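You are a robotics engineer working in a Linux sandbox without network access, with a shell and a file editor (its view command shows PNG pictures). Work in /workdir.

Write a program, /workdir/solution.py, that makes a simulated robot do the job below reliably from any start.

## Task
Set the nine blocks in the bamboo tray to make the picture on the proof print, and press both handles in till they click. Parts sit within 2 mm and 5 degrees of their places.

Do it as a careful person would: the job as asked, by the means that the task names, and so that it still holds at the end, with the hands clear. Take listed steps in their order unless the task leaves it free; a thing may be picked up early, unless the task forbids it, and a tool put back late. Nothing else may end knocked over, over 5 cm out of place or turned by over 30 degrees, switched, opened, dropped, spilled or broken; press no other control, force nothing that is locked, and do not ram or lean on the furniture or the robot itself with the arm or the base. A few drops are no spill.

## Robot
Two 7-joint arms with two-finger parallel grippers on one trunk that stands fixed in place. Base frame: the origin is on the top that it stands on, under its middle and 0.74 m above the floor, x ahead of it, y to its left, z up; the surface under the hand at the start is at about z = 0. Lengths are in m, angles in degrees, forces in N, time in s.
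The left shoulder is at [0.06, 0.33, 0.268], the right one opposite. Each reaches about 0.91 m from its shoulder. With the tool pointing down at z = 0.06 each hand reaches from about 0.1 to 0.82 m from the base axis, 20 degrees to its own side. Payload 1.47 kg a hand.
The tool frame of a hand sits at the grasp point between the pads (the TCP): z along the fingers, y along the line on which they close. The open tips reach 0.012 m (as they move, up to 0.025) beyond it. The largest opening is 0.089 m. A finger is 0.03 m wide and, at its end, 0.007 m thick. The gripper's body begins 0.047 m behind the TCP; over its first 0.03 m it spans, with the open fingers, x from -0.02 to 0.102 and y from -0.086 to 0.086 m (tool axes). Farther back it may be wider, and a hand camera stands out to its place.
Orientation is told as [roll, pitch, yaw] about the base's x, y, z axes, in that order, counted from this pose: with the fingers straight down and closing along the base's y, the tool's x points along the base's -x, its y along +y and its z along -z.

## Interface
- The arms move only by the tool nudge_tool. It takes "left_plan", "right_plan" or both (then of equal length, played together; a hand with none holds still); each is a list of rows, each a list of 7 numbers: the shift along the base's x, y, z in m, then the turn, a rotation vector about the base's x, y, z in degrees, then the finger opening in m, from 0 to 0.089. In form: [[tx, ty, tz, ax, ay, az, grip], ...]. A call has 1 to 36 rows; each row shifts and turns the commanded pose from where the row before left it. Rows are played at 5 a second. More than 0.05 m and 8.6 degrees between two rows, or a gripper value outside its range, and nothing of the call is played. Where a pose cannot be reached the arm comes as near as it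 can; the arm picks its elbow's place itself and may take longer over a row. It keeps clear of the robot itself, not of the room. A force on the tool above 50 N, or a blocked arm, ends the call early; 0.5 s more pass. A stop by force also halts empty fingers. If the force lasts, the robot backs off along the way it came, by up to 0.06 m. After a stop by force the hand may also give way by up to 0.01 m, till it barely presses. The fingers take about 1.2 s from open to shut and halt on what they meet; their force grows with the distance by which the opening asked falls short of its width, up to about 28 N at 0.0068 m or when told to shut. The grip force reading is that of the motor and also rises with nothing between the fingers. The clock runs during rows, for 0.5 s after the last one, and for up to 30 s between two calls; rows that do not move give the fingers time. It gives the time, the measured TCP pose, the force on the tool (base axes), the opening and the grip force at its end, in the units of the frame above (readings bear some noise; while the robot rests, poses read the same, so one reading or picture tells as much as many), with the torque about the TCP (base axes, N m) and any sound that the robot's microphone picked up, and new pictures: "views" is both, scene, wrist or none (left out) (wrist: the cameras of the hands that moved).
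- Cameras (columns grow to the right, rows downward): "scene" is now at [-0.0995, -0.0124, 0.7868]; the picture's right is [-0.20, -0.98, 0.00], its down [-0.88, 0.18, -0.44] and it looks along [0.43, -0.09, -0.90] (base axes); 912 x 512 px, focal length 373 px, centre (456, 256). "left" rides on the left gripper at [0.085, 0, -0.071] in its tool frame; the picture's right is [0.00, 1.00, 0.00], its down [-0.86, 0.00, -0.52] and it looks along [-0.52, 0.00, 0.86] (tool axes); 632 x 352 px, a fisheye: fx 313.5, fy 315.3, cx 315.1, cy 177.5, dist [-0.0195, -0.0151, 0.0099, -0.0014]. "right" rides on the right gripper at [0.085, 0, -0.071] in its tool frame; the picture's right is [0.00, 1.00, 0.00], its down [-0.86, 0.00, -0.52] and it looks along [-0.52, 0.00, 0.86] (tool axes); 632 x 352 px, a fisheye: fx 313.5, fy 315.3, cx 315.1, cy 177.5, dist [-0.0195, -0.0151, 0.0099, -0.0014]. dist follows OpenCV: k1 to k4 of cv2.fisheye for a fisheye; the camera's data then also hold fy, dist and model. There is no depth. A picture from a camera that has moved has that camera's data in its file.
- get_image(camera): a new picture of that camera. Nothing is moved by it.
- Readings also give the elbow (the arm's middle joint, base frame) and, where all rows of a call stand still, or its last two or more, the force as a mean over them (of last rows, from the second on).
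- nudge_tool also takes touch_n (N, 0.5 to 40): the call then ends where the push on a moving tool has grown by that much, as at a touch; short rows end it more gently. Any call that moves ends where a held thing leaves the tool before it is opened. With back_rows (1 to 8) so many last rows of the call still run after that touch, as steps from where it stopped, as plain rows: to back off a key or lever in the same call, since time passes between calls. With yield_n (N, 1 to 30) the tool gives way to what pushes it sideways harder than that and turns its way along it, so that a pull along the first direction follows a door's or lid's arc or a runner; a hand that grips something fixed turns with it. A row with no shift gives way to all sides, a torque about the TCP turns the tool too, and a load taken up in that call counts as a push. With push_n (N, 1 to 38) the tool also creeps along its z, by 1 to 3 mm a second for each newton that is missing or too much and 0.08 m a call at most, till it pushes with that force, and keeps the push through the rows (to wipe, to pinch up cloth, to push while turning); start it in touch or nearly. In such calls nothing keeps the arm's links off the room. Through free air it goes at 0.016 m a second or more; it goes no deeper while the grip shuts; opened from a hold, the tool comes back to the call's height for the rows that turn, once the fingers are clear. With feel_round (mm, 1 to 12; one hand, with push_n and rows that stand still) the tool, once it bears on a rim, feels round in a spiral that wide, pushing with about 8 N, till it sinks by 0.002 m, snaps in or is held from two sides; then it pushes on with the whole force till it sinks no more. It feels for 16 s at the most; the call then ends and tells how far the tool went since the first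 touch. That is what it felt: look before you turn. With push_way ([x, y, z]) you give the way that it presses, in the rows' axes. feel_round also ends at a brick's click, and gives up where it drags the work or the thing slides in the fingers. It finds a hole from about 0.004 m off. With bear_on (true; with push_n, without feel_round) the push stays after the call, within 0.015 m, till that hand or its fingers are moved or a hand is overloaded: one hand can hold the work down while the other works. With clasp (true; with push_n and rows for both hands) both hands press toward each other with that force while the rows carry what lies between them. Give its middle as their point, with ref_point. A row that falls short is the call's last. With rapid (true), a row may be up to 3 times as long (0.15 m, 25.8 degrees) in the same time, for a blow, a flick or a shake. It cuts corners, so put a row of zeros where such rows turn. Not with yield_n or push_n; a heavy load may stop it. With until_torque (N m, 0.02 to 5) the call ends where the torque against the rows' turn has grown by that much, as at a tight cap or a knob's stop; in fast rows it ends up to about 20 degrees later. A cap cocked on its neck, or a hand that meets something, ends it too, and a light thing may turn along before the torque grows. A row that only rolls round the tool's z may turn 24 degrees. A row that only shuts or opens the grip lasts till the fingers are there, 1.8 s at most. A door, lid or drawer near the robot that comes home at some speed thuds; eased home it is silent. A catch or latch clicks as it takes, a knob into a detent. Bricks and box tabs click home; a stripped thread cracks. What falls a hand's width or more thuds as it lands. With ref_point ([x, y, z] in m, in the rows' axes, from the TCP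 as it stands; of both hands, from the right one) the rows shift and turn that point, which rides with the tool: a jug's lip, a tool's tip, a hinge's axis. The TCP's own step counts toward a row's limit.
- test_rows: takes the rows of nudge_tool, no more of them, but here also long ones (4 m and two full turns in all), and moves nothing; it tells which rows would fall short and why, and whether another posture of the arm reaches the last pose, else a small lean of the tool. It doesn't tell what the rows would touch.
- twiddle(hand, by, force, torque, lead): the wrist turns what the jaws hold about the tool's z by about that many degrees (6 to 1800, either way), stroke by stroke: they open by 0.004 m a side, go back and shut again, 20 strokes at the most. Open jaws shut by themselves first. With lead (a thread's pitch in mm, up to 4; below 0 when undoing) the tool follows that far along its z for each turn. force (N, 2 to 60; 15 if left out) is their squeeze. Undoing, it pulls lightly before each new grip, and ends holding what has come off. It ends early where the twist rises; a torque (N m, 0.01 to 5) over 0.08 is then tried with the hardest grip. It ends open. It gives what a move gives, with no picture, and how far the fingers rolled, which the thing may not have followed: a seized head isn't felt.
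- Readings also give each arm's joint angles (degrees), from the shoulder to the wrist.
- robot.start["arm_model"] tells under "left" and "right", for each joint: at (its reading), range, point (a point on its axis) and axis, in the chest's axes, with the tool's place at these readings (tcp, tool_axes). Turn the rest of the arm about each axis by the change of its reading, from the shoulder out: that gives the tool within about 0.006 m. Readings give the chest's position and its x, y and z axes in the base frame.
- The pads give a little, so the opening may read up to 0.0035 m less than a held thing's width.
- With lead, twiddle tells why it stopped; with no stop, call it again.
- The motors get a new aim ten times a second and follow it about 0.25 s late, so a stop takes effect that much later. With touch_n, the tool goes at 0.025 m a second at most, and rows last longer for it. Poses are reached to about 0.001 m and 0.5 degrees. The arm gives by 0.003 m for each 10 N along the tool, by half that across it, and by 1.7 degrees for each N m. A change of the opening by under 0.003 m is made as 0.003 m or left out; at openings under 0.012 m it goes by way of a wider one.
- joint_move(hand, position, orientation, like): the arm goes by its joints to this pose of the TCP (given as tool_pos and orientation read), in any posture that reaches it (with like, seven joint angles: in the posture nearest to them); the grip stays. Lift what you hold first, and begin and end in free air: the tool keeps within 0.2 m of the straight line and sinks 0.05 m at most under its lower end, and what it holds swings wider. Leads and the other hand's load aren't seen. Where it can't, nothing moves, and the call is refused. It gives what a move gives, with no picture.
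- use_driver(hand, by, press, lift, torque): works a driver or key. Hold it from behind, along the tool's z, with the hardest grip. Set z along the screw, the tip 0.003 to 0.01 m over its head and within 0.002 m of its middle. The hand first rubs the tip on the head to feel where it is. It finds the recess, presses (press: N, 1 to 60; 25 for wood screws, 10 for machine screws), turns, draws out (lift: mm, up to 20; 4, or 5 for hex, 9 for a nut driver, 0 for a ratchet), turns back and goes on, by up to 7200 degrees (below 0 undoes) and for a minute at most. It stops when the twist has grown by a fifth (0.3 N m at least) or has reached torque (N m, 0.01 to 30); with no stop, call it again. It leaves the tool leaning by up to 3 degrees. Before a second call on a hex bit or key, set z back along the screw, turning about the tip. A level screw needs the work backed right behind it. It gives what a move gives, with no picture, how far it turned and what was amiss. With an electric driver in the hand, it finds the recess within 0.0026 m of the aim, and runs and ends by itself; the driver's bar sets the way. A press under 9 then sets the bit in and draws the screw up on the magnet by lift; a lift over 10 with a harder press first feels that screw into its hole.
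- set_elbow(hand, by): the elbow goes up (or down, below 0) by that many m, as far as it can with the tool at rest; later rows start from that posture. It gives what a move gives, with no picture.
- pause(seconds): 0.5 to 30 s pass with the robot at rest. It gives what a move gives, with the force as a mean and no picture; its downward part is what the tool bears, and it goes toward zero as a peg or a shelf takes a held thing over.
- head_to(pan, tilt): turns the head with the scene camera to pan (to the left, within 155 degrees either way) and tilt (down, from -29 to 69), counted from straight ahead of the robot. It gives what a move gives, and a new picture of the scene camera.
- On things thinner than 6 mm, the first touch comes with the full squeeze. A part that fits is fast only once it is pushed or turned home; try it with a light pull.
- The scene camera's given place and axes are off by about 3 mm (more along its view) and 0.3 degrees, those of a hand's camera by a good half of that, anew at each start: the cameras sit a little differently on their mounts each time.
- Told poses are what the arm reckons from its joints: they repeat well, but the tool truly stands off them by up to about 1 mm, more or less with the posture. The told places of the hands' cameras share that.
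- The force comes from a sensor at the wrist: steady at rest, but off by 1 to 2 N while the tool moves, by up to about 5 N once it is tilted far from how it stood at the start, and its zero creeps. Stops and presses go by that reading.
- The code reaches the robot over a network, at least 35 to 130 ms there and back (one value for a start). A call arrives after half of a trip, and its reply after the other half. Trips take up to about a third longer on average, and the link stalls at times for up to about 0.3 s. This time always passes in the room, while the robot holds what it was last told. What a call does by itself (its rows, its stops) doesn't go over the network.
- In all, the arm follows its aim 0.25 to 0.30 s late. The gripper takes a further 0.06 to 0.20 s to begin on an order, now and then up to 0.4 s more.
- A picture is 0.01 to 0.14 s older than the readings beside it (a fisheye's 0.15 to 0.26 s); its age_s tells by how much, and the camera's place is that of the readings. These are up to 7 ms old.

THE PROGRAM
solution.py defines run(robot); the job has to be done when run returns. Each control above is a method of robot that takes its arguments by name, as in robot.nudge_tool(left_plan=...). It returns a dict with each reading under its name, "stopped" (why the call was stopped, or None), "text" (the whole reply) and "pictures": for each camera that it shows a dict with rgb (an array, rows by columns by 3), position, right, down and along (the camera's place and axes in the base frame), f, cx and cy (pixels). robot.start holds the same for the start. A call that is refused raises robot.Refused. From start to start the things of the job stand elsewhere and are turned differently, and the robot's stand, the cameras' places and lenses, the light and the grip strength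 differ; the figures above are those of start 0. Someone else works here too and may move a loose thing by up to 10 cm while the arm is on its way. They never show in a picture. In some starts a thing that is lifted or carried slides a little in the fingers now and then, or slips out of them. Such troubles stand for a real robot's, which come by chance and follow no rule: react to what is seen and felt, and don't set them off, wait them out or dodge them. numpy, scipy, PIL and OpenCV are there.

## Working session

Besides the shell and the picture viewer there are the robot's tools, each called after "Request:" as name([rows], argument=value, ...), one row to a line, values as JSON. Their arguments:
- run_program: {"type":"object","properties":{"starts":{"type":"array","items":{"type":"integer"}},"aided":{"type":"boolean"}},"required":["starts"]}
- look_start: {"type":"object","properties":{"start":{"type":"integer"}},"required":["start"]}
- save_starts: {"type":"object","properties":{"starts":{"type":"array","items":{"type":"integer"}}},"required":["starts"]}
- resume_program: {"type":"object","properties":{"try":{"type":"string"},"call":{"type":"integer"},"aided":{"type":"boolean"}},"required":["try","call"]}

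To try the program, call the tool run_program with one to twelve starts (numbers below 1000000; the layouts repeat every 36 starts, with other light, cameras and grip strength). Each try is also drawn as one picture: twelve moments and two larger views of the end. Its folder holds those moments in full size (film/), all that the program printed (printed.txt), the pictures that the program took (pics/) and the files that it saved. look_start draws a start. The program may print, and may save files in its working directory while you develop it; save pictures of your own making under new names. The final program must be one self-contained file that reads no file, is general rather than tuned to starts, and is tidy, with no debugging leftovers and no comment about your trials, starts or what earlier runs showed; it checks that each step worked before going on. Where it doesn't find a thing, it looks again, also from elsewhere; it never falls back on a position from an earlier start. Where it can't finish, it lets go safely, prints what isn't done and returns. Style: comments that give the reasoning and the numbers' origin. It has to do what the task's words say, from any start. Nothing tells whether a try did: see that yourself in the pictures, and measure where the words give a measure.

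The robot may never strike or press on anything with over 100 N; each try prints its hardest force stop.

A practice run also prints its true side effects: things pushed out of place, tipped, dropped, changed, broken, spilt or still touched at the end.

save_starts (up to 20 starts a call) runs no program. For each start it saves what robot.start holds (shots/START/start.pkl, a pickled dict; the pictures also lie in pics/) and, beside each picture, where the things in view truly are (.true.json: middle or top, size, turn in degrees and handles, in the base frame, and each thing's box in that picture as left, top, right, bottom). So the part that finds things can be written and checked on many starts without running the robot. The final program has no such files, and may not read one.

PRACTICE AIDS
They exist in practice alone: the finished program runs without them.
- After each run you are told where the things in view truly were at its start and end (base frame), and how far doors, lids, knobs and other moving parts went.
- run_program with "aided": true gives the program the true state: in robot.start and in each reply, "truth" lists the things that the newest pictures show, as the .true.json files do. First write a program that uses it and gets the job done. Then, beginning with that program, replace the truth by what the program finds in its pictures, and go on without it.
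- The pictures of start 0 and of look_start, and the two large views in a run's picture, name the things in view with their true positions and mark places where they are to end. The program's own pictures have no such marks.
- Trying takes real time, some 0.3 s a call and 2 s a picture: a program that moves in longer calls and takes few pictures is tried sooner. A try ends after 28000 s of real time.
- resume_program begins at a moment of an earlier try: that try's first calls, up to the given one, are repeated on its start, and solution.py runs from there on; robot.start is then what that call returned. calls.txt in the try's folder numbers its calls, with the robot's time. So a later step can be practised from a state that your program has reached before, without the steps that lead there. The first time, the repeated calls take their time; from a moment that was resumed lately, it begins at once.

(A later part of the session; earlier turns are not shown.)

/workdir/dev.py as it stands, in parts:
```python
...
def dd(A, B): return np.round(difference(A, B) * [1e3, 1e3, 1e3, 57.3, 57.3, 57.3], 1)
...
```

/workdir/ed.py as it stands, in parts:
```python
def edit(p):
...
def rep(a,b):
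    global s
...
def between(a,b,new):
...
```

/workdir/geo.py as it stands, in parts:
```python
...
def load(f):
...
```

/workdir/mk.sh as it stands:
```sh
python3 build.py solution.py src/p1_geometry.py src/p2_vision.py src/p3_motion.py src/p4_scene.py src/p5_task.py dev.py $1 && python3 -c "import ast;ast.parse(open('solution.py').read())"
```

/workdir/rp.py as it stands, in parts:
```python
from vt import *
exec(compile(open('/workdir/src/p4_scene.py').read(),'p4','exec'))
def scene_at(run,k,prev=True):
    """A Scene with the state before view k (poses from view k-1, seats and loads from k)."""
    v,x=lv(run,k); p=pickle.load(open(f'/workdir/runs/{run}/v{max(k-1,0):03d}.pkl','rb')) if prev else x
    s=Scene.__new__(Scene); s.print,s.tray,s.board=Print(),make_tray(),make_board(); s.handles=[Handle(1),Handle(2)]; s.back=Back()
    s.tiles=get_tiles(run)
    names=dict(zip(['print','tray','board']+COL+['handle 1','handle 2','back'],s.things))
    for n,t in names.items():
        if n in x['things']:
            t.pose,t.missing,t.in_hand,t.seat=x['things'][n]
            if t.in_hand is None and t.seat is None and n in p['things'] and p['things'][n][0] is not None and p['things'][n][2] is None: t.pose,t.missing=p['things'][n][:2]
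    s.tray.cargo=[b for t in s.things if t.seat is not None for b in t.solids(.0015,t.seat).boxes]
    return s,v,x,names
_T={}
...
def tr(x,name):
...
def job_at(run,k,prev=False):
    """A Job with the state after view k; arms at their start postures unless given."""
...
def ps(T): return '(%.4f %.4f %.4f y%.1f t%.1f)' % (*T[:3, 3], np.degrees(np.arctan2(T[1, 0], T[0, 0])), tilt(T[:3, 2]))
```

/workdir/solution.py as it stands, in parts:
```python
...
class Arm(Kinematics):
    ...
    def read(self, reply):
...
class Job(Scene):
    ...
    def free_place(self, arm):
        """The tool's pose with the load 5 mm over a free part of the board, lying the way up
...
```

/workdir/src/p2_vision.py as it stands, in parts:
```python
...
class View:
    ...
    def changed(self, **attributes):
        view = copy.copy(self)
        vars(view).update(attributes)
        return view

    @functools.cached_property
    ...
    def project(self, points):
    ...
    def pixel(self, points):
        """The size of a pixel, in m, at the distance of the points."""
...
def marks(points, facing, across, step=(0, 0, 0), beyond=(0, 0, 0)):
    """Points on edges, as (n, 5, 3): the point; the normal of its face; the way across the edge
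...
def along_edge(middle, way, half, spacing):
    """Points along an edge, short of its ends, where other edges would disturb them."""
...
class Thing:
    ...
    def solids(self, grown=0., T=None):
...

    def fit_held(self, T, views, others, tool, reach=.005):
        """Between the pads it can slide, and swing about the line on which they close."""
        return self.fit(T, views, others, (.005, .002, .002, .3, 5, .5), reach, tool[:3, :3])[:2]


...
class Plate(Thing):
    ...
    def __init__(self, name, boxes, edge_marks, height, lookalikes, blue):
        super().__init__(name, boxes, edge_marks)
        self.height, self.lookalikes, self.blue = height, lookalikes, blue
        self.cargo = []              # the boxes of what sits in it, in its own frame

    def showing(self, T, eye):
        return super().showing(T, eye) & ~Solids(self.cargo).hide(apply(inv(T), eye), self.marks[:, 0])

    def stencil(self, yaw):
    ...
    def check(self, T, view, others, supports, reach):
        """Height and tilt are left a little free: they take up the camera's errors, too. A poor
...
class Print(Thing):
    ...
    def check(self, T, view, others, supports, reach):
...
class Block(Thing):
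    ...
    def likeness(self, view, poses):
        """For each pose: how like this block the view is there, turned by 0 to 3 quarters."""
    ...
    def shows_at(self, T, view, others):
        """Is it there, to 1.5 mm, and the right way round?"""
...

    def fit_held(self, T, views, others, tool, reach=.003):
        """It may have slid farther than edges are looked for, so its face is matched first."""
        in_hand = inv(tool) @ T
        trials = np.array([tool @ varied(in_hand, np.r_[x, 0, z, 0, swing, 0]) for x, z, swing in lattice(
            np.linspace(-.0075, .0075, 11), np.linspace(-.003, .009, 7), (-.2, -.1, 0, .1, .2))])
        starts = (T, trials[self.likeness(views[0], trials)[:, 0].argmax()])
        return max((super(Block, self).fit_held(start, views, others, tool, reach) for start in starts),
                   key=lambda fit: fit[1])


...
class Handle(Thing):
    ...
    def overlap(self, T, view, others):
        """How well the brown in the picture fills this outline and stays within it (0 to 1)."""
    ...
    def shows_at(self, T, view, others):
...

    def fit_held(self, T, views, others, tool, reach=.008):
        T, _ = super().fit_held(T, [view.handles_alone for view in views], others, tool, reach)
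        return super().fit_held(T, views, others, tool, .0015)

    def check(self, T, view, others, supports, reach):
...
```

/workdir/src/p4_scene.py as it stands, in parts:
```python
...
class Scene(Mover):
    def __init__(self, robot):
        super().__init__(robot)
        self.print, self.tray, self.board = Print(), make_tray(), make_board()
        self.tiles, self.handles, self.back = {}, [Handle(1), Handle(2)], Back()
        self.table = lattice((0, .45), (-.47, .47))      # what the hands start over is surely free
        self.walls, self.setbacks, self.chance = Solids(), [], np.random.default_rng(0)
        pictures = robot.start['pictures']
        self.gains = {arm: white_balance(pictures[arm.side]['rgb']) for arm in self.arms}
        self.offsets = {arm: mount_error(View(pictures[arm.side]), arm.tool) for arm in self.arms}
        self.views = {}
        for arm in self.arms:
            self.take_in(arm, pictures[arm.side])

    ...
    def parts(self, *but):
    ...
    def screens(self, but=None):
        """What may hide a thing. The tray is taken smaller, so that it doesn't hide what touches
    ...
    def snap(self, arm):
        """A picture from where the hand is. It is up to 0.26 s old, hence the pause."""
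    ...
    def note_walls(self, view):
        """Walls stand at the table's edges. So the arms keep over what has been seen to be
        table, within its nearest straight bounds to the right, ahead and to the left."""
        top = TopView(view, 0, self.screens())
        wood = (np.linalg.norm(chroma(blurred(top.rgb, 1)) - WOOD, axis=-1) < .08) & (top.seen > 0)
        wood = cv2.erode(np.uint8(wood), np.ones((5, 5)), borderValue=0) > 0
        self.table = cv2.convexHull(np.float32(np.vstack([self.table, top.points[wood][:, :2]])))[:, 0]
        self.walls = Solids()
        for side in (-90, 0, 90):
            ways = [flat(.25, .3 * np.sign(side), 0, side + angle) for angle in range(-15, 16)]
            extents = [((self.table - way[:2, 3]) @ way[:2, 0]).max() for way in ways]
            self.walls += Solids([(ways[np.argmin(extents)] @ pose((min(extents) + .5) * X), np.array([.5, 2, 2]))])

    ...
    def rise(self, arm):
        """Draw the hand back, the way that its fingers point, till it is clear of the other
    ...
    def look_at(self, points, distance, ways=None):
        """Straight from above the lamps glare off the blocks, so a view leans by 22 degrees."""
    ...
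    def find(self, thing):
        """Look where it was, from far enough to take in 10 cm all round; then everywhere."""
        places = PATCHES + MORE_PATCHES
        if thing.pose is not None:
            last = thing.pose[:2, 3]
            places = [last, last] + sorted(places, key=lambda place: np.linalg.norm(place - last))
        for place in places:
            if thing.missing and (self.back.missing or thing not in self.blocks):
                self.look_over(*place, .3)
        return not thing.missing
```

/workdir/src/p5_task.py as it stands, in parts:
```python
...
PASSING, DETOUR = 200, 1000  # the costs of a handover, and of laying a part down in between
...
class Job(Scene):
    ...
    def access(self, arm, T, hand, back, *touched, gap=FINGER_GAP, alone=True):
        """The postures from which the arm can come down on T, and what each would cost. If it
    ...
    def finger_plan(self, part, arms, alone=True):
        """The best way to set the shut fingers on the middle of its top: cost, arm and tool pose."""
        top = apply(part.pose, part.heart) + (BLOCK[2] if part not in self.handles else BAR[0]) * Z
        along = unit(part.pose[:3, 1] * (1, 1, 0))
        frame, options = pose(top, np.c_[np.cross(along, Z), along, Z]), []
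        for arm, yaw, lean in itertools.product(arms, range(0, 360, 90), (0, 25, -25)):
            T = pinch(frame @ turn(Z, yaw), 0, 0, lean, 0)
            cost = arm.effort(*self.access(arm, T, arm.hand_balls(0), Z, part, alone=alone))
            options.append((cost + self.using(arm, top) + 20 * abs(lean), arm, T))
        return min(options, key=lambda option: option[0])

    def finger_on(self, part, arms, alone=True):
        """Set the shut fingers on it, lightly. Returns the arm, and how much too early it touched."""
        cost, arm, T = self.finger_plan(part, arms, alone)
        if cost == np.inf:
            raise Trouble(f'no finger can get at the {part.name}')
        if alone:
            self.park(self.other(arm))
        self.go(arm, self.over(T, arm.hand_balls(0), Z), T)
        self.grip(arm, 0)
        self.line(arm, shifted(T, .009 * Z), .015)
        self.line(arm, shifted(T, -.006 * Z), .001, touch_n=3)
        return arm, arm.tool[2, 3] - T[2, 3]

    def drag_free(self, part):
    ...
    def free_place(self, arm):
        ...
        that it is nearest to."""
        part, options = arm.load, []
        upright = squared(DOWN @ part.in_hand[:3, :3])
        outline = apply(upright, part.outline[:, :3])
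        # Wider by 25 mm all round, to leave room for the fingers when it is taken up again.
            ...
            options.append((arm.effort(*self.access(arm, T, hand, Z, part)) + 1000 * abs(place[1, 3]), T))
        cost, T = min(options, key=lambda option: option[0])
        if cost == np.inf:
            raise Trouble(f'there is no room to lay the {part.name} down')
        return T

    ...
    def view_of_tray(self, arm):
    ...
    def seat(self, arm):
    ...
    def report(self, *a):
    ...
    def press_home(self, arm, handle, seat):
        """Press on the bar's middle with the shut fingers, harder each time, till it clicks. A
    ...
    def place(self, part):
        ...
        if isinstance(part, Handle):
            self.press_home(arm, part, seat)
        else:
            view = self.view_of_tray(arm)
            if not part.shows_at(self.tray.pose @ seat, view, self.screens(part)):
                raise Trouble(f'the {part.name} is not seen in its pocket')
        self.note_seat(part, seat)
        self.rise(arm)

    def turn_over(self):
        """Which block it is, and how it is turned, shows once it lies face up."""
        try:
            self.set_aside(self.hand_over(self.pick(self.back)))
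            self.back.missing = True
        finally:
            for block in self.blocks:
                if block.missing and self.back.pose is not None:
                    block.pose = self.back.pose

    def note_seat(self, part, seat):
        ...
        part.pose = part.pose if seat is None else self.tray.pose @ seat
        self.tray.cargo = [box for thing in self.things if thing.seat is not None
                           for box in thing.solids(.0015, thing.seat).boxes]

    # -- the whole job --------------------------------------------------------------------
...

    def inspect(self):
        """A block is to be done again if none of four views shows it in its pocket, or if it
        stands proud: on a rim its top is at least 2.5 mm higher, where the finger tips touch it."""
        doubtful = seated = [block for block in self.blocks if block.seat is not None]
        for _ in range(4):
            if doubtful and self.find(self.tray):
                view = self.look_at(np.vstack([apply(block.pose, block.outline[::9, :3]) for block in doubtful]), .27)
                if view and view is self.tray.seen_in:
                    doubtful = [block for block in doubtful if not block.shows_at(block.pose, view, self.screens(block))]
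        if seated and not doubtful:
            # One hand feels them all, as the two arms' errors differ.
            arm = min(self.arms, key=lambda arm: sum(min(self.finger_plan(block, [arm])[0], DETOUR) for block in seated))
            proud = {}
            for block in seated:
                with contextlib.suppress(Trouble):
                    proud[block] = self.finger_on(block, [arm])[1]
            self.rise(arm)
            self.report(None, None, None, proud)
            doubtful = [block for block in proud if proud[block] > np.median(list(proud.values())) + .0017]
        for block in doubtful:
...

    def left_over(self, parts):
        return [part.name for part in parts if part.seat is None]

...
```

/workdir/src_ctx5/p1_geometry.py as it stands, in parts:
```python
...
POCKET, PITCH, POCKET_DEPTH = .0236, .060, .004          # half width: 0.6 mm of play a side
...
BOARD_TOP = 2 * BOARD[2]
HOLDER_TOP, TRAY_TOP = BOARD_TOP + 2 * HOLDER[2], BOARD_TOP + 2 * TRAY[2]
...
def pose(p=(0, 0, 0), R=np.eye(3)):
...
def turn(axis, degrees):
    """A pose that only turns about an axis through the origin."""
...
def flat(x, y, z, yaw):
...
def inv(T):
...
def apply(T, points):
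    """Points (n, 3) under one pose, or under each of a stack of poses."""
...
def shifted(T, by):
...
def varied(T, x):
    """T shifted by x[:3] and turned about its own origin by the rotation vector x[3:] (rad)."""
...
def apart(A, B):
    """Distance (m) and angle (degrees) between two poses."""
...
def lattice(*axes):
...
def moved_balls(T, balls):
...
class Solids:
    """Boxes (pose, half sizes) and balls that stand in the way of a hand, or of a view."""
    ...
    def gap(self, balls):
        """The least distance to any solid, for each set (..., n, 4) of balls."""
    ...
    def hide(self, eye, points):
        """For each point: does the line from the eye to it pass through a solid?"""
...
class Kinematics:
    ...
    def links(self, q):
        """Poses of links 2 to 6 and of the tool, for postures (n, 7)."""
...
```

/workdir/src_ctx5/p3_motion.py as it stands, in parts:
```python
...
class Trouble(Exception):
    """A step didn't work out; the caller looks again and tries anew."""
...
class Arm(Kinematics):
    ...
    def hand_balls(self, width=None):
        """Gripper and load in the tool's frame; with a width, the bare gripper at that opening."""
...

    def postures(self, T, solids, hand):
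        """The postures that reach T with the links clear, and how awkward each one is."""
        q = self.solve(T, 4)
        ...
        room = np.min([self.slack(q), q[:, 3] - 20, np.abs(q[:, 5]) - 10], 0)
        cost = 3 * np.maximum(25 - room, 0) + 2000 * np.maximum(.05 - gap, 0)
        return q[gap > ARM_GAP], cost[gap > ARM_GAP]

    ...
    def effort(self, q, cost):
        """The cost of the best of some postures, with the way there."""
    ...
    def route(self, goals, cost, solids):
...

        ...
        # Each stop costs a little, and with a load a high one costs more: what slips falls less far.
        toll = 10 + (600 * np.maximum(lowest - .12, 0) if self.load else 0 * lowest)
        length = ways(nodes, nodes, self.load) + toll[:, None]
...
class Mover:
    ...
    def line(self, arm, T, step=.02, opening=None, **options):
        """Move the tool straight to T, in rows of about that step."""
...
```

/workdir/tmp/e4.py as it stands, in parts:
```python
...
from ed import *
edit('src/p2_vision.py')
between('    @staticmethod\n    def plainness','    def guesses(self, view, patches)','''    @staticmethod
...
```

```bash
cd /workdir; cp -r src src_ctx6; cat ed.py; cat > tmp/t27.py <<'E'
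import sys,os; sys.path.insert(0,'/workdir')
from rp import *
def cases():
    f='tmp/held_cases.pkl'
    if os.path.exists(f): return pickle.load(open(f,'rb'))
    C=[]
    for run in sorted(glob.glob('runs/019_*')+glob.glob('runs/020_*')):
        for g in sorted(glob.glob(run+'/v*.pkl')):
            x=pickle.load(open(g,'rb'))
            for h in ('handle 1','handle 2'):
                if h in x['things'] and x['things'][h][2] is not None:
                    T,_,ih,_=x['things'][h]; tool=T@inv(ih)
                    if apart(tool,x['tool'])[0]>.01: C.append((run[5:],int(g[-7:-4]),h))
    pickle.dump(C,open(f,'wb')); return C
if __name__=='__main__':
    rng=np.random.default_rng(0); out=[]
    for run,k,h in cases():
        s,v,x,N=scene_at(run,k,False); H=N[h]; tool=H.pose@inv(H.in_hand); o=s.screens(H)
        t0=time.time(); T0,s0=H.fit_held(H.pose,[v],o,tool); dt=time.time()-t0
        res=[]
        for i in range(4):
            c=pose((0,0,.018)); P=tool@c@varied(pose(),np.r_[rng.uniform(-.005,.005),rng.uniform(-.001,.001),rng.uniform(-.002,.003),0,rng.uniform(-.14,.14),0])@inv(c)@inv(tool)@T0
            T,sp=H.fit_held(P,[v],o,tool)
            pts=np.array([[0,-.04,-.022],[0,.04,-.022],[0,-.05,.02],[0,.05,.02]])
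            e=np.linalg.norm(v.project(apply(T,pts))-v.project(apply(T0,pts)),axis=1).max()*v.pixel(T[:3,3])*1e3
            res.append((e,sp))
        out.append(res); res=np.array(res)
        if s0<.55 or (res[:,0]>2).any() or (res[:,1]<.45).any(): print(run,k,'sup %.2f'%s0,dd(H.pose,T0),res.T.round(2).tolist(),'%.1fs'%dt)
    out=np.array(out); print(len(out),'err>2mm',(out[...,0]>2).mean(),'>4mm accepted',((out[...,0]>4)&(out[...,1]>.4)).mean(),'rejected',(out[...,1]<.4).mean(),'median',np.median(out[...,0]))
E
export OMP_NUM_THREADS=1; time python3 tmp/t27.py | tail -30
```

```text
def edit(p):
    global s,path
    path='/workdir/'+p; s=open(path).read()
def rep(a,b):
    global s
    assert s.count(a)==1,(s.count(a),a)
    s=s.replace(a,b); open(path,'w').write(s)
def between(a,b,new):
    global s
    assert s.count(a)==1,(s.count(a),a)
    i=s.index(a); j=s.index(b,i+1) if b else len(s)
    s=s[:i]+new+s[j:]; open(path,'w').write(s)
019_start16 68 sup 0.49 [ 0.5  1.3 -2.4  0.7 -1.5 -1.7] [[0.19, 0.2, 0.27, 0.25], [0.73, 0.58, 0.73, 0.73]] 0.0s
019_start24 82 sup 0.80 [-0.2  0.  -0.9  0.4 -0.1 -0.1] [[0.04, 0.03, 1.05, 4.35], [0.79, 0.8, 0.7, 0.43]] 0.1s
019_start34 93 sup 0.73 [ 2.9 -0.1  0.5 -0.7  1.6  1.8] [[12.6, 16.57, 0.75, 0.74], [0.22, 0.36, 0.76, 0.76]] 0.0s
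019_start34 95 sup 0.67 [-0.9 -0.2 -1.5 -0.2  0.  -0. ] [[13.02, 3.77, 3.77, 0.08], [0.19, 0.56, 0.56, 0.69]] 0.0s
020_start1 128 sup 0.54 [-2.6  0.9 -1.5  0.   1.8  1.8] [[0.32, 0.02, 2.41, 0.12], [0.55, 0.54, 0.61, 0.54]] 0.0s
020_start1 135 sup 0.62 [ 0.1  1.4 -0.8  1.9 -0.   0. ] [[0.07, 1.79, 1.72, 3.21], [0.61, 0.68, 0.67, 0.48]] 0.0s
020_start11 65 sup 0.68 [-0.2  1.2  0.6 -0.   0.  -0.1] [[5.96, 0.59, 0.79, 6.0], [0.3, 0.69, 0.67, 0.11]] 0.0s
020_start11 69 sup 0.54 [-0.1  1.   0.3  0.  -0.1  0.1] [[0.06, 2.49, 0.29, 0.03], [0.54, 0.65, 0.56, 0.54]] 0.0s
020_start2 74 sup 0.68 [ 0.2 -0.3 -1.   0.1 -0.  -0. ] [[0.09, 0.05, 9.47, 0.06], [0.69, 0.69, 0.29, 0.69]] 0.0s
020_start2 76 sup 0.82 [-0.9  1.6  0.1 -0.  -0.1  0. ] [[1.65, 4.49, 0.04, 0.06], [0.61, 0.3, 0.82, 0.81]] 0.0s
020_start34 65 sup 0.25 [-0.1  0.   0.4 -0.2  0.5  0.6] [[9.55, 0.2, 0.15, 9.54], [0.62, 0.25, 0.25, 0.62]] 0.0s
020_start5 86 sup 0.73 [ 0.4 -2.1 -1.1  0.  -0.   0.1] [[0.16, 1.98, 2.34, 0.19], [0.73, 0.68, 0.69, 0.73]] 0.0s
020_start6 109 sup 0.54 [ 0.8  0.  -1.   0.1 -0.3 -0.3] [[0.18, 0.35, 0.99, 1.03], [0.54, 0.56, 0.52, 0.52]] 0.0s
020_start6 120 sup 0.48 [-1.4 -1.6 -2.8  0.1 -5.8 -0. ] [[2.46, 2.48, 2.9, 2.45], [0.81, 0.81, 0.6, 0.84]] 0.0s
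020_start9 79 sup 0.69 [-1.8 -0.6 -2.2  0.9 -2.  -2.2] [[0.27, 0.22, 0.14, 5.57], [0.7, 0.7, 0.69, 0.21]] 0.0s
020_start9 81 sup 0.00 [0. 0. 0. 0. 0. 0.] [[4.02, 3.87, 4.34, 0.84], [0.0, 0.0, 0.0, 0.0]] 0.0s
60 err>2mm 0.1 >4mm accepted 0.0125 rejected 0.058333333333333334 median 0.19661578368064198
real	0m15.851s
user	0m14.456s
sys	0m0.492s
```

```bash
cd /workdir; cat > tmp/e1.py <<'E'
import sys; sys.path.insert(0,'/workdir')
from ed import *
edit('src/p2_vision.py')
rep('''        view = copy.copy(self)
        vars(view).update(attributes)
''','''        view = copy.copy(self)
        vars(view).pop('handles_alone', None)
        vars(view).update(attributes)
''')
rep('''    def fit_held(self, T, views, others, tool, reach=.008):
        T, _ = super().fit_held(T, [view.handles_alone for view in views], others, tool, reach)
        return super().fit_held(T, views, others, tool, .0015)
''','''    def fit_held(self, T, views, others, tool):
        """It may have swung about the finger tips, so its brown is looked for at several angles."""
        fit, brown, tips = super().fit_held, [view.handles_alone for view in views], tool @ pose(.018 * Z)
        starts = [T] + [fit(tips @ turn(Y, swing) @ inv(tips) @ T, brown, others, tool, .008)[0]
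                        for swing in (0, 6, -6, 12, -12)]
        return max((fit(start, views, others, tool, .002) for start in starts),
                   key=lambda found: found[1] * self.overlap(found[0], views[0], others))
''')
rep('''    def fit_held(self, T, views, others, tool, reach=.005):
        """Between''','''    def fit_held(self, T, views, others, tool, reach=.003):
        """Between''')
rep('''    def fit_held(self, T, views, others, tool, reach=.003):
        """It may have slid''','''    def fit_held(self, T, views, others, tool):
        """It may have slid''')
rep('''        starts = (T, trials[self.likeness(views[0], trials)[:, 0].argmax()])
        return max((super(Block, self).fit_held(start, views, others, tool, reach) for start in starts),
                   key=lambda fit: fit[1])
''','''        fit, matched = super().fit_held, trials[self.likeness(views[0], trials)[:, 0].argmax()]
        return max((fit(start, views, others, tool) for start in (T, matched)), key=lambda found: found[1])
''')
E
python3 tmp/e1.py; grep -n "fit_held" src/*.py; export OMP_NUM_THREADS=1; time python3 tmp/t27.py | tail -30
```

```text
src/p2_vision.py:299:    def fit_held(self, T, views, others, tool, reach=.003):
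src/p2_vision.py:493:    def fit_held(self, T, views, others, tool):
src/p2_vision.py:498:        fit, matched = super().fit_held, trials[self.likeness(views[0], trials)[:, 0].argmax()]
src/p2_vision.py:626:    def fit_held(self, T, views, others, tool):
src/p2_vision.py:628:        fit, brown, tips = super().fit_held, [view.handles_alone for view in views], tool @ pose(.018 * Z)
src/p5_task.py:239:        T, support = part.fit_held(part.pose, views, self.screens(part), arm.tool)
020_start6 109 sup 0.54 [ 0.8  0.  -1.   0.2 -0.2 -0.3] [[0.15, 0.96, 0.09, 1.0], [0.55, 0.56, 0.54, 0.52]] 0.2s
020_start6 111 sup 0.73 [-0.3  1.9 -1.  -0.   0.7  0. ] [[0.21, 0.21, 2.28, 0.13], [0.72, 0.72, 0.71, 0.73]] 0.3s
020_start9 81 sup 0.00 [0. 0. 0. 0. 0. 0.] [[4.02, 3.87, 4.34, 0.84], [0.0, 0.0, 0.0, 0.0]] 0.1s
60 err>2mm 0.016666666666666666 >4mm accepted 0.0 rejected 0.016666666666666666 median 0.15024517023185968
real	1m19.643s
user	1m12.620s
sys	0m5.153s
```

```bash
cd /workdir; cat > tmp/t28.py <<'E'
import sys,os; sys.path.insert(0,'/workdir')
from rp import *
rng=np.random.default_rng(0); out=[]
for run in sorted(glob.glob('runs/020_*')):
    run=run[5:]; rows=[]
    for g in sorted(glob.glob('runs/'+run+'/v*.pkl')):
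        k=int(g[-7:-4]); x=pickle.load(open(g,'rb'))
        if k<10 or not any(t[2] is not None for t in x['things'].values()) or x['pic']['position'][2]>.2: continue
        n=sum(t[3] is not None for t in x['things'].values()); t=tr(x,'bamboo tray')
        if n<4 or not t: continue
        s,v,x,N=scene_at(run,k,False)
        if hasattr(s.tray,'fill'): s.tray.fill([t for t in s.things if t.seat is not None])
        T0=s.tray.pose.copy(); T0[:2,3]=t[0]['centre'][:2]
        T0=varied(T0,np.r_[rng.uniform(-.002,.002,2),0,0,0,rng.uniform(-.01,.01)])
        T,q,sh=s.tray.check(T0,v,s.screens(s.tray),None,.004)
        rows.append((k,n,*(1e3*(T[:2,3]-t[0]['centre'][:2])),q,sh))
    rows=np.array(rows); rows[:,2:4]-=np.median(rows[:,2:4],0); out.append(rows)
    for r in rows:
        if np.hypot(*r[2:4])>1.6 or r[4]<.65: print(run,r.round(2))
out=np.vstack(out); e=np.hypot(*out[:,2:4].T)
print(len(out),'rms',np.sqrt((e**2).mean()),'>1.5',(e>1.5).mean(),'q<.6',(out[:,4]<.6).mean(),'q',np.percentile(out[:,4],[5,25,50]))
E
export OMP_NUM_THREADS=1; python3 tmp/t28.py | tail -22
cat > tmp/e2.py <<'E'
import sys; sys.path.insert(0,'/workdir')
from ed import *
edit('src/p2_vision.py')
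rep('''        self.cargo = []              # the boxes of what sits in it, in its own frame

    def showing(self, T, eye):
        return super().showing(T, eye) & ~Solids(self.cargo).hide(apply(inv(T), eye), self.marks[:, 0])
''','''        self.own_marks, self.cargo = edge_marks, []      # the boxes of what sits in it, in its own frame

    def fill(self, parts):
        """What sits in it hides some edges and shows others: a pocket's near rim stands out
        against a block's side."""
        self.cargo = [box for part in parts for box in part.solids(.0015, part.seat).boxes]
        self.marks = np.vstack([self.own_marks] + [
            marks(along_edge(part.seat[:3, 3] * (1, 1, 0) + POCKET * outward, np.cross(outward, Z), POCKET, .01),
                  Z, outward, beyond=outward) for part in parts if isinstance(part, Block) for outward in (X, Y, -X, -Y)])

    def showing(self, T, eye):
        clear_of_cargo = self.marks[:, 0] + .0012 * self.marks[:, 4]
        return super().showing(T, eye) & ~Solids(self.cargo).hide(apply(inv(T), eye), clear_of_cargo)
''')
edit('src/p5_task.py')
rep('''        self.tray.cargo = [box for thing in self.things if thing.seat is not None
                           for box in thing.solids(.0015, thing.seat).boxes]
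''','''        self.tray.fill([thing for thing in self.things if thing.seat is not None])
''')
edit('rp.py')
rep("    s.tray.cargo=[b for t in s.things if t.seat is not None for b in t.solids(.0015,t.seat).boxes]\n","    s.tray.fill([t for t in s.things if t.seat is not None])\n")
E
python3 tmp/e2.py; echo NEW; python3 tmp/t28.py | tail -22
```

```text
020_start1 [91.    7.    3.56 -0.18  0.    0.09]
020_start1 [92.    7.    3.2   0.64  0.87  0.12]
020_start1 [97.    7.    3.24  0.06  0.    0.09]
020_start1 [98.    7.    1.99  0.36  0.91  0.16]
020_start1 [113.     8.     2.49  -0.65   0.82   0.11]
020_start1 [114.     8.     2.51  -0.83   0.92   0.11]
020_start1 [115.     8.     1.54  -0.59   0.91   0.11]
020_start1 [116.     8.     3.42  -0.48   0.     0.1 ]
020_start1 [117.     8.     2.36  -0.71   0.93   0.11]
020_start1 [131.     9.    -1.58  -0.61   0.93   0.58]
020_start19 [71.    9.   -1.66 -1.48  0.68  0.33]
020_start19 [72.    9.   -0.82 -1.48  0.92  0.57]
020_start2 [77.    9.    1.52  0.58  0.96  0.58]
020_start4 [69.    9.    1.58 -0.41  0.91  0.21]
020_start4 [70.    9.    1.6   0.59  0.94  0.57]
020_start4 [75.   10.   -1.63  0.64  0.94  0.49]
020_start5 [58.    8.    1.39  1.17  0.95  0.51]
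020_start6 [57.    4.    0.    1.66  0.78  0.49]
020_start6 [111.     9.     0.4    3.2    0.99   0.21]
020_start6 [112.     9.     1.38   1.07   0.96   0.58]
020_start7 [107.     9.     1.36   1.57   0.79   0.59]
199 rms 1.2387251291866739 >1.5 0.18592964824120603 q<.6 0.03015075376884422 q [0.777 0.906 0.944]
NEW
020_start1 [135.    10.    -0.7   -1.52   0.87   0.47]
020_start19 [71.    9.   -1.55 -1.36  0.75  0.36]
020_start19 [72.    9.   -0.95 -1.48  0.94  0.67]
020_start2 [77.    9.    1.48  0.66  0.97  0.7 ]
020_start4 [70.    9.    1.55  0.59  0.95  0.7 ]
020_start4 [75.   10.   -1.6   0.55  0.94  0.46]
020_start5 [58.    8.    1.36  1.07  0.96  0.53]
020_start6 [57.    4.    0.16  1.64  0.78  0.48]
020_start6 [111.     9.     0.     1.71   0.92   0.36]
020_start6 [112.     9.     1.54   1.08   0.97   0.68]
199 rms 0.8035491227289289 >1.5 0.08040201005025126 q<.6 0.0 q [0.866 0.924 0.947]
```

```bash
cd /workdir; cat > tmp/e3.py <<'E'
import sys; sys.path.insert(0,'/workdir')
from ed import *
edit('src/p3_motion.py')
rep('''        cost = 3 * np.maximum(25 - room, 0) + 2000 * np.maximum(.05 - gap, 0)
''','''        cost = 3 * np.maximum(25 - room, 0) + 2000 * np.maximum(.05 - gap, 0) + self.strain(q)
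''')
rep('''    def postures(self, T, solids, hand):
''','''    def strain(self, q):
        """A cost for postures that joint_move tends to refuse or to alter: the elbow folded up,
        or stuck out sideways."""
        elbow = self.links(q)[2][:, :3, 3] - self.shoulder
        return 6 * np.maximum(q[:, 3] - 150, 0) + 1500 * np.maximum(self.outward * elbow[:, 1] - .18, 0)

    def postures(self, T, solids, hand):
''')
rep('''        toll = 10 + (600''','''        toll = 10 + self.strain(nodes) / 2 + (600''')
rep('''if self.load else 0 * lowest)''','''if self.load else 0)''')
edit('src/p4_scene.py')
rep('''lattice((0, .45), (-.47, .47))      # what''','''lattice((0, .5), (-.52, .52))       # what''')
rep('''within its nearest straight bounds to the right, ahead and to the left."""''','''within its nearest straight bounds to the right, ahead and to the left, and 5 cm
        short of those, since joint_move may stray from a planned way."""''')
rep("pose((min(extents) + .5) * X)","pose((min(extents) + .45) * X)")
rep('''            if thing.missing and (self.back.missing or thing not in self.blocks):
''','''            # A block may be the one that lies face down, which is found in the search for it.
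            if thing.missing and thing is not self.back and (self.back.missing or thing not in self.blocks):
''')
edit('src/p5_task.py')
rep('''        self.line(arm, shifted(T, .009 * Z), .015)
        self.line(arm, shifted(T, -.006 * Z), .001, touch_n=3)
        return arm, arm.tool[2, 3] - T[2, 3]
''','''        for height, step, force in ((.009, .015, 6), (-.006, .001, 3)):
            if self.line(arm, shifted(T, height * Z), step, touch_n=force)['stopped']:
                return arm, arm.tool[2, 3] - T[2, 3]
        self.setbacks.append((arm, T))
        raise Trouble(f'the finger did not meet the {part.name}')
''')
rep('''            cost = arm.effort(*self.access(arm, T, arm.hand_balls(0), Z, part, alone=alone))''','''            cost = arm.effort(*self.access(arm, T, arm.hand_balls(0), Z, part, alone=alone))''')
between('''        outline = apply(upright, part.outline[:, :3])''','''        cost, T = min(options, key=lambda option: option[0])
        if cost == np.inf:
            raise Trouble(f'there is no room to lay''','''        outline, others = moved_balls(upright, part.outline), self.parts(part, self.board)
        hand = np.vstack([arm.hand_balls(part.release), moved_balls(part.in_hand, part.outline)])
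        for x, y, yaw in lattice(np.arange(-.57, -.05, .06), (-.05, 0, .05), range(0, 360, 60)):
            place = self.board.pose @ flat(x, y, BOARD_TOP - HOLDER_TOP - outline[:, 2].min() + .005, yaw)
            if others.gap(moved_balls(place, outline)) > .025:       # room for the fingers that take it up again
                T = place @ upright @ inv(part.in_hand)
                options.append((arm.effort(*self.access(arm, T, hand, Z, part)) + 1000 * abs(place[1, 3]), T))
''')
rep('''        cost, T = min(options, key=lambda option: option[0])
        if cost == np.inf:
            raise Trouble(f'there is no room to lay''','''        cost, T = min(options, key=lambda option: option[0], default=(np.inf, None))
        if cost == np.inf:
            raise Trouble(f'there is no room to lay''')
rep('''            self.press_home(arm, part, seat)
        else:
            view = self.view_of_tray(arm)
            if not part.shows_at(self.tray.pose @ seat, view, self.screens(part)):
                raise Trouble(f'the {part.name} is not seen in its pocket')
        self.note_seat(part, seat)
        self.rise(arm)
''','''            self.press_home(arm, part, seat)
        self.note_seat(part, seat)
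        if isinstance(part, Block):
            self.confirm([part], self.snap(arm))
        self.rise(arm)

    def confirm(self, blocks, view=None):
        """A block is to be done again if none of four views shows it in its pocket, the right
        way round; glare can spoil any one of them."""
        for _ in range(4):
            if blocks and self.find(self.tray):
                view = view or self.look_at(np.vstack([apply(block.pose, block.outline[::9, :3]) for block in blocks]), .27)
                if view and view is self.tray.seen_in:
                    blocks = [block for block in blocks if not block.shows_at(block.pose, view, self.screens(block))]
                view = None
        for block in blocks:
            self.note_seat(block, None)
''')
between('''    def inspect(self):''','''    def left_over''','''    def inspect(self):
        """Look at the blocks, then feel for any that stands proud: on a rim its top is at least
        2.5 mm higher, where the finger tips touch it."""
        self.confirm([block for block in self.blocks if block.seat is not None])
        if self.left_over(self.blocks):
            return
        # One hand feels them all, as the two arms' errors differ.
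        arm = min(self.arms, key=lambda arm: sum(min(self.finger_plan(block, [arm])[0], DETOUR) for block in self.blocks))
        proud = {}
        for block in self.blocks:
            with contextlib.suppress(Trouble):
                proud[block] = self.finger_on(block, [arm])[1]
        self.rise(arm)
        self.report(None, None, None, proud)
        for block in proud:
            if proud[block] > np.median(list(proud.values())) + .0017:
                self.note_seat(block, None)

''')
E
python3 tmp/e3.py; sed -n '/def free_place/,/def set_aside/p' src/p5_task.py; cat exp0.py
```

```text
    def free_place(self, arm):
        """The tool's pose with the load 5 mm over a free part of the board, lying the way up
        that it is nearest to."""
        part, options = arm.load, []
        upright = squared(DOWN @ part.in_hand[:3, :3])
        outline, others = moved_balls(upright, part.outline), self.parts(part, self.board)
        hand = np.vstack([arm.hand_balls(part.release), moved_balls(part.in_hand, part.outline)])
        for x, y, yaw in lattice(np.arange(-.57, -.05, .06), (-.05, 0, .05), range(0, 360, 60)):
            place = self.board.pose @ flat(x, y, BOARD_TOP - HOLDER_TOP - outline[:, 2].min() + .005, yaw)
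            if others.gap(moved_balls(place, outline)) > .025:       # room for the fingers that take it up again
                T = place @ upright @ inv(part.in_hand)
                options.append((arm.effort(*self.access(arm, T, hand, Z, part)) + 1000 * abs(place[1, 3]), T))
        cost, T = min(options, key=lambda option: option[0], default=(np.inf, None))
        if cost == np.inf:
            raise Trouble(f'there is no room to lay the {part.name} down')
        return T

    def set_aside(self, arm):
_run = run
TIME_LIMIT = 2200
def run(robot):
    t0 = time.time(); _run(Spy(robot))
    c = collections.Counter(re.sub(r'block in row \d, column \d', 'block', re.sub(r'handle \d', 'handle', t)).replace('the ', '')[:30] for t in S.get('tr', []))
    log('END views', S['k'], 'real %.0f' % (time.time() - t0), dict(c))
```

```bash
cd /workdir; sh mk.sh exp0.py; python3 -c "import ast;ast.parse(open('solution.py').read())"; export OMP_NUM_THREADS=1; cat > tmp/t29.py <<'E'
import sys; sys.path.insert(0,'/workdir')
from rp import *
J,v,x,N=job_at('020_start34',71)
a=J.left; a.load=N['handle 1']; a.waypoints=None
T=J.free_place(a); print(ps(T@a.load.in_hand), ps(N['handle 2'].pose))
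print(a.strain(np.array([a.q])))
E
python3 tmp/t29.py
```

```text
(0.2730 0.0455 0.0380 y178.1 t0.0) (0.3664 0.0497 0.0177 y-60.7 t90.0)
[0.]
```

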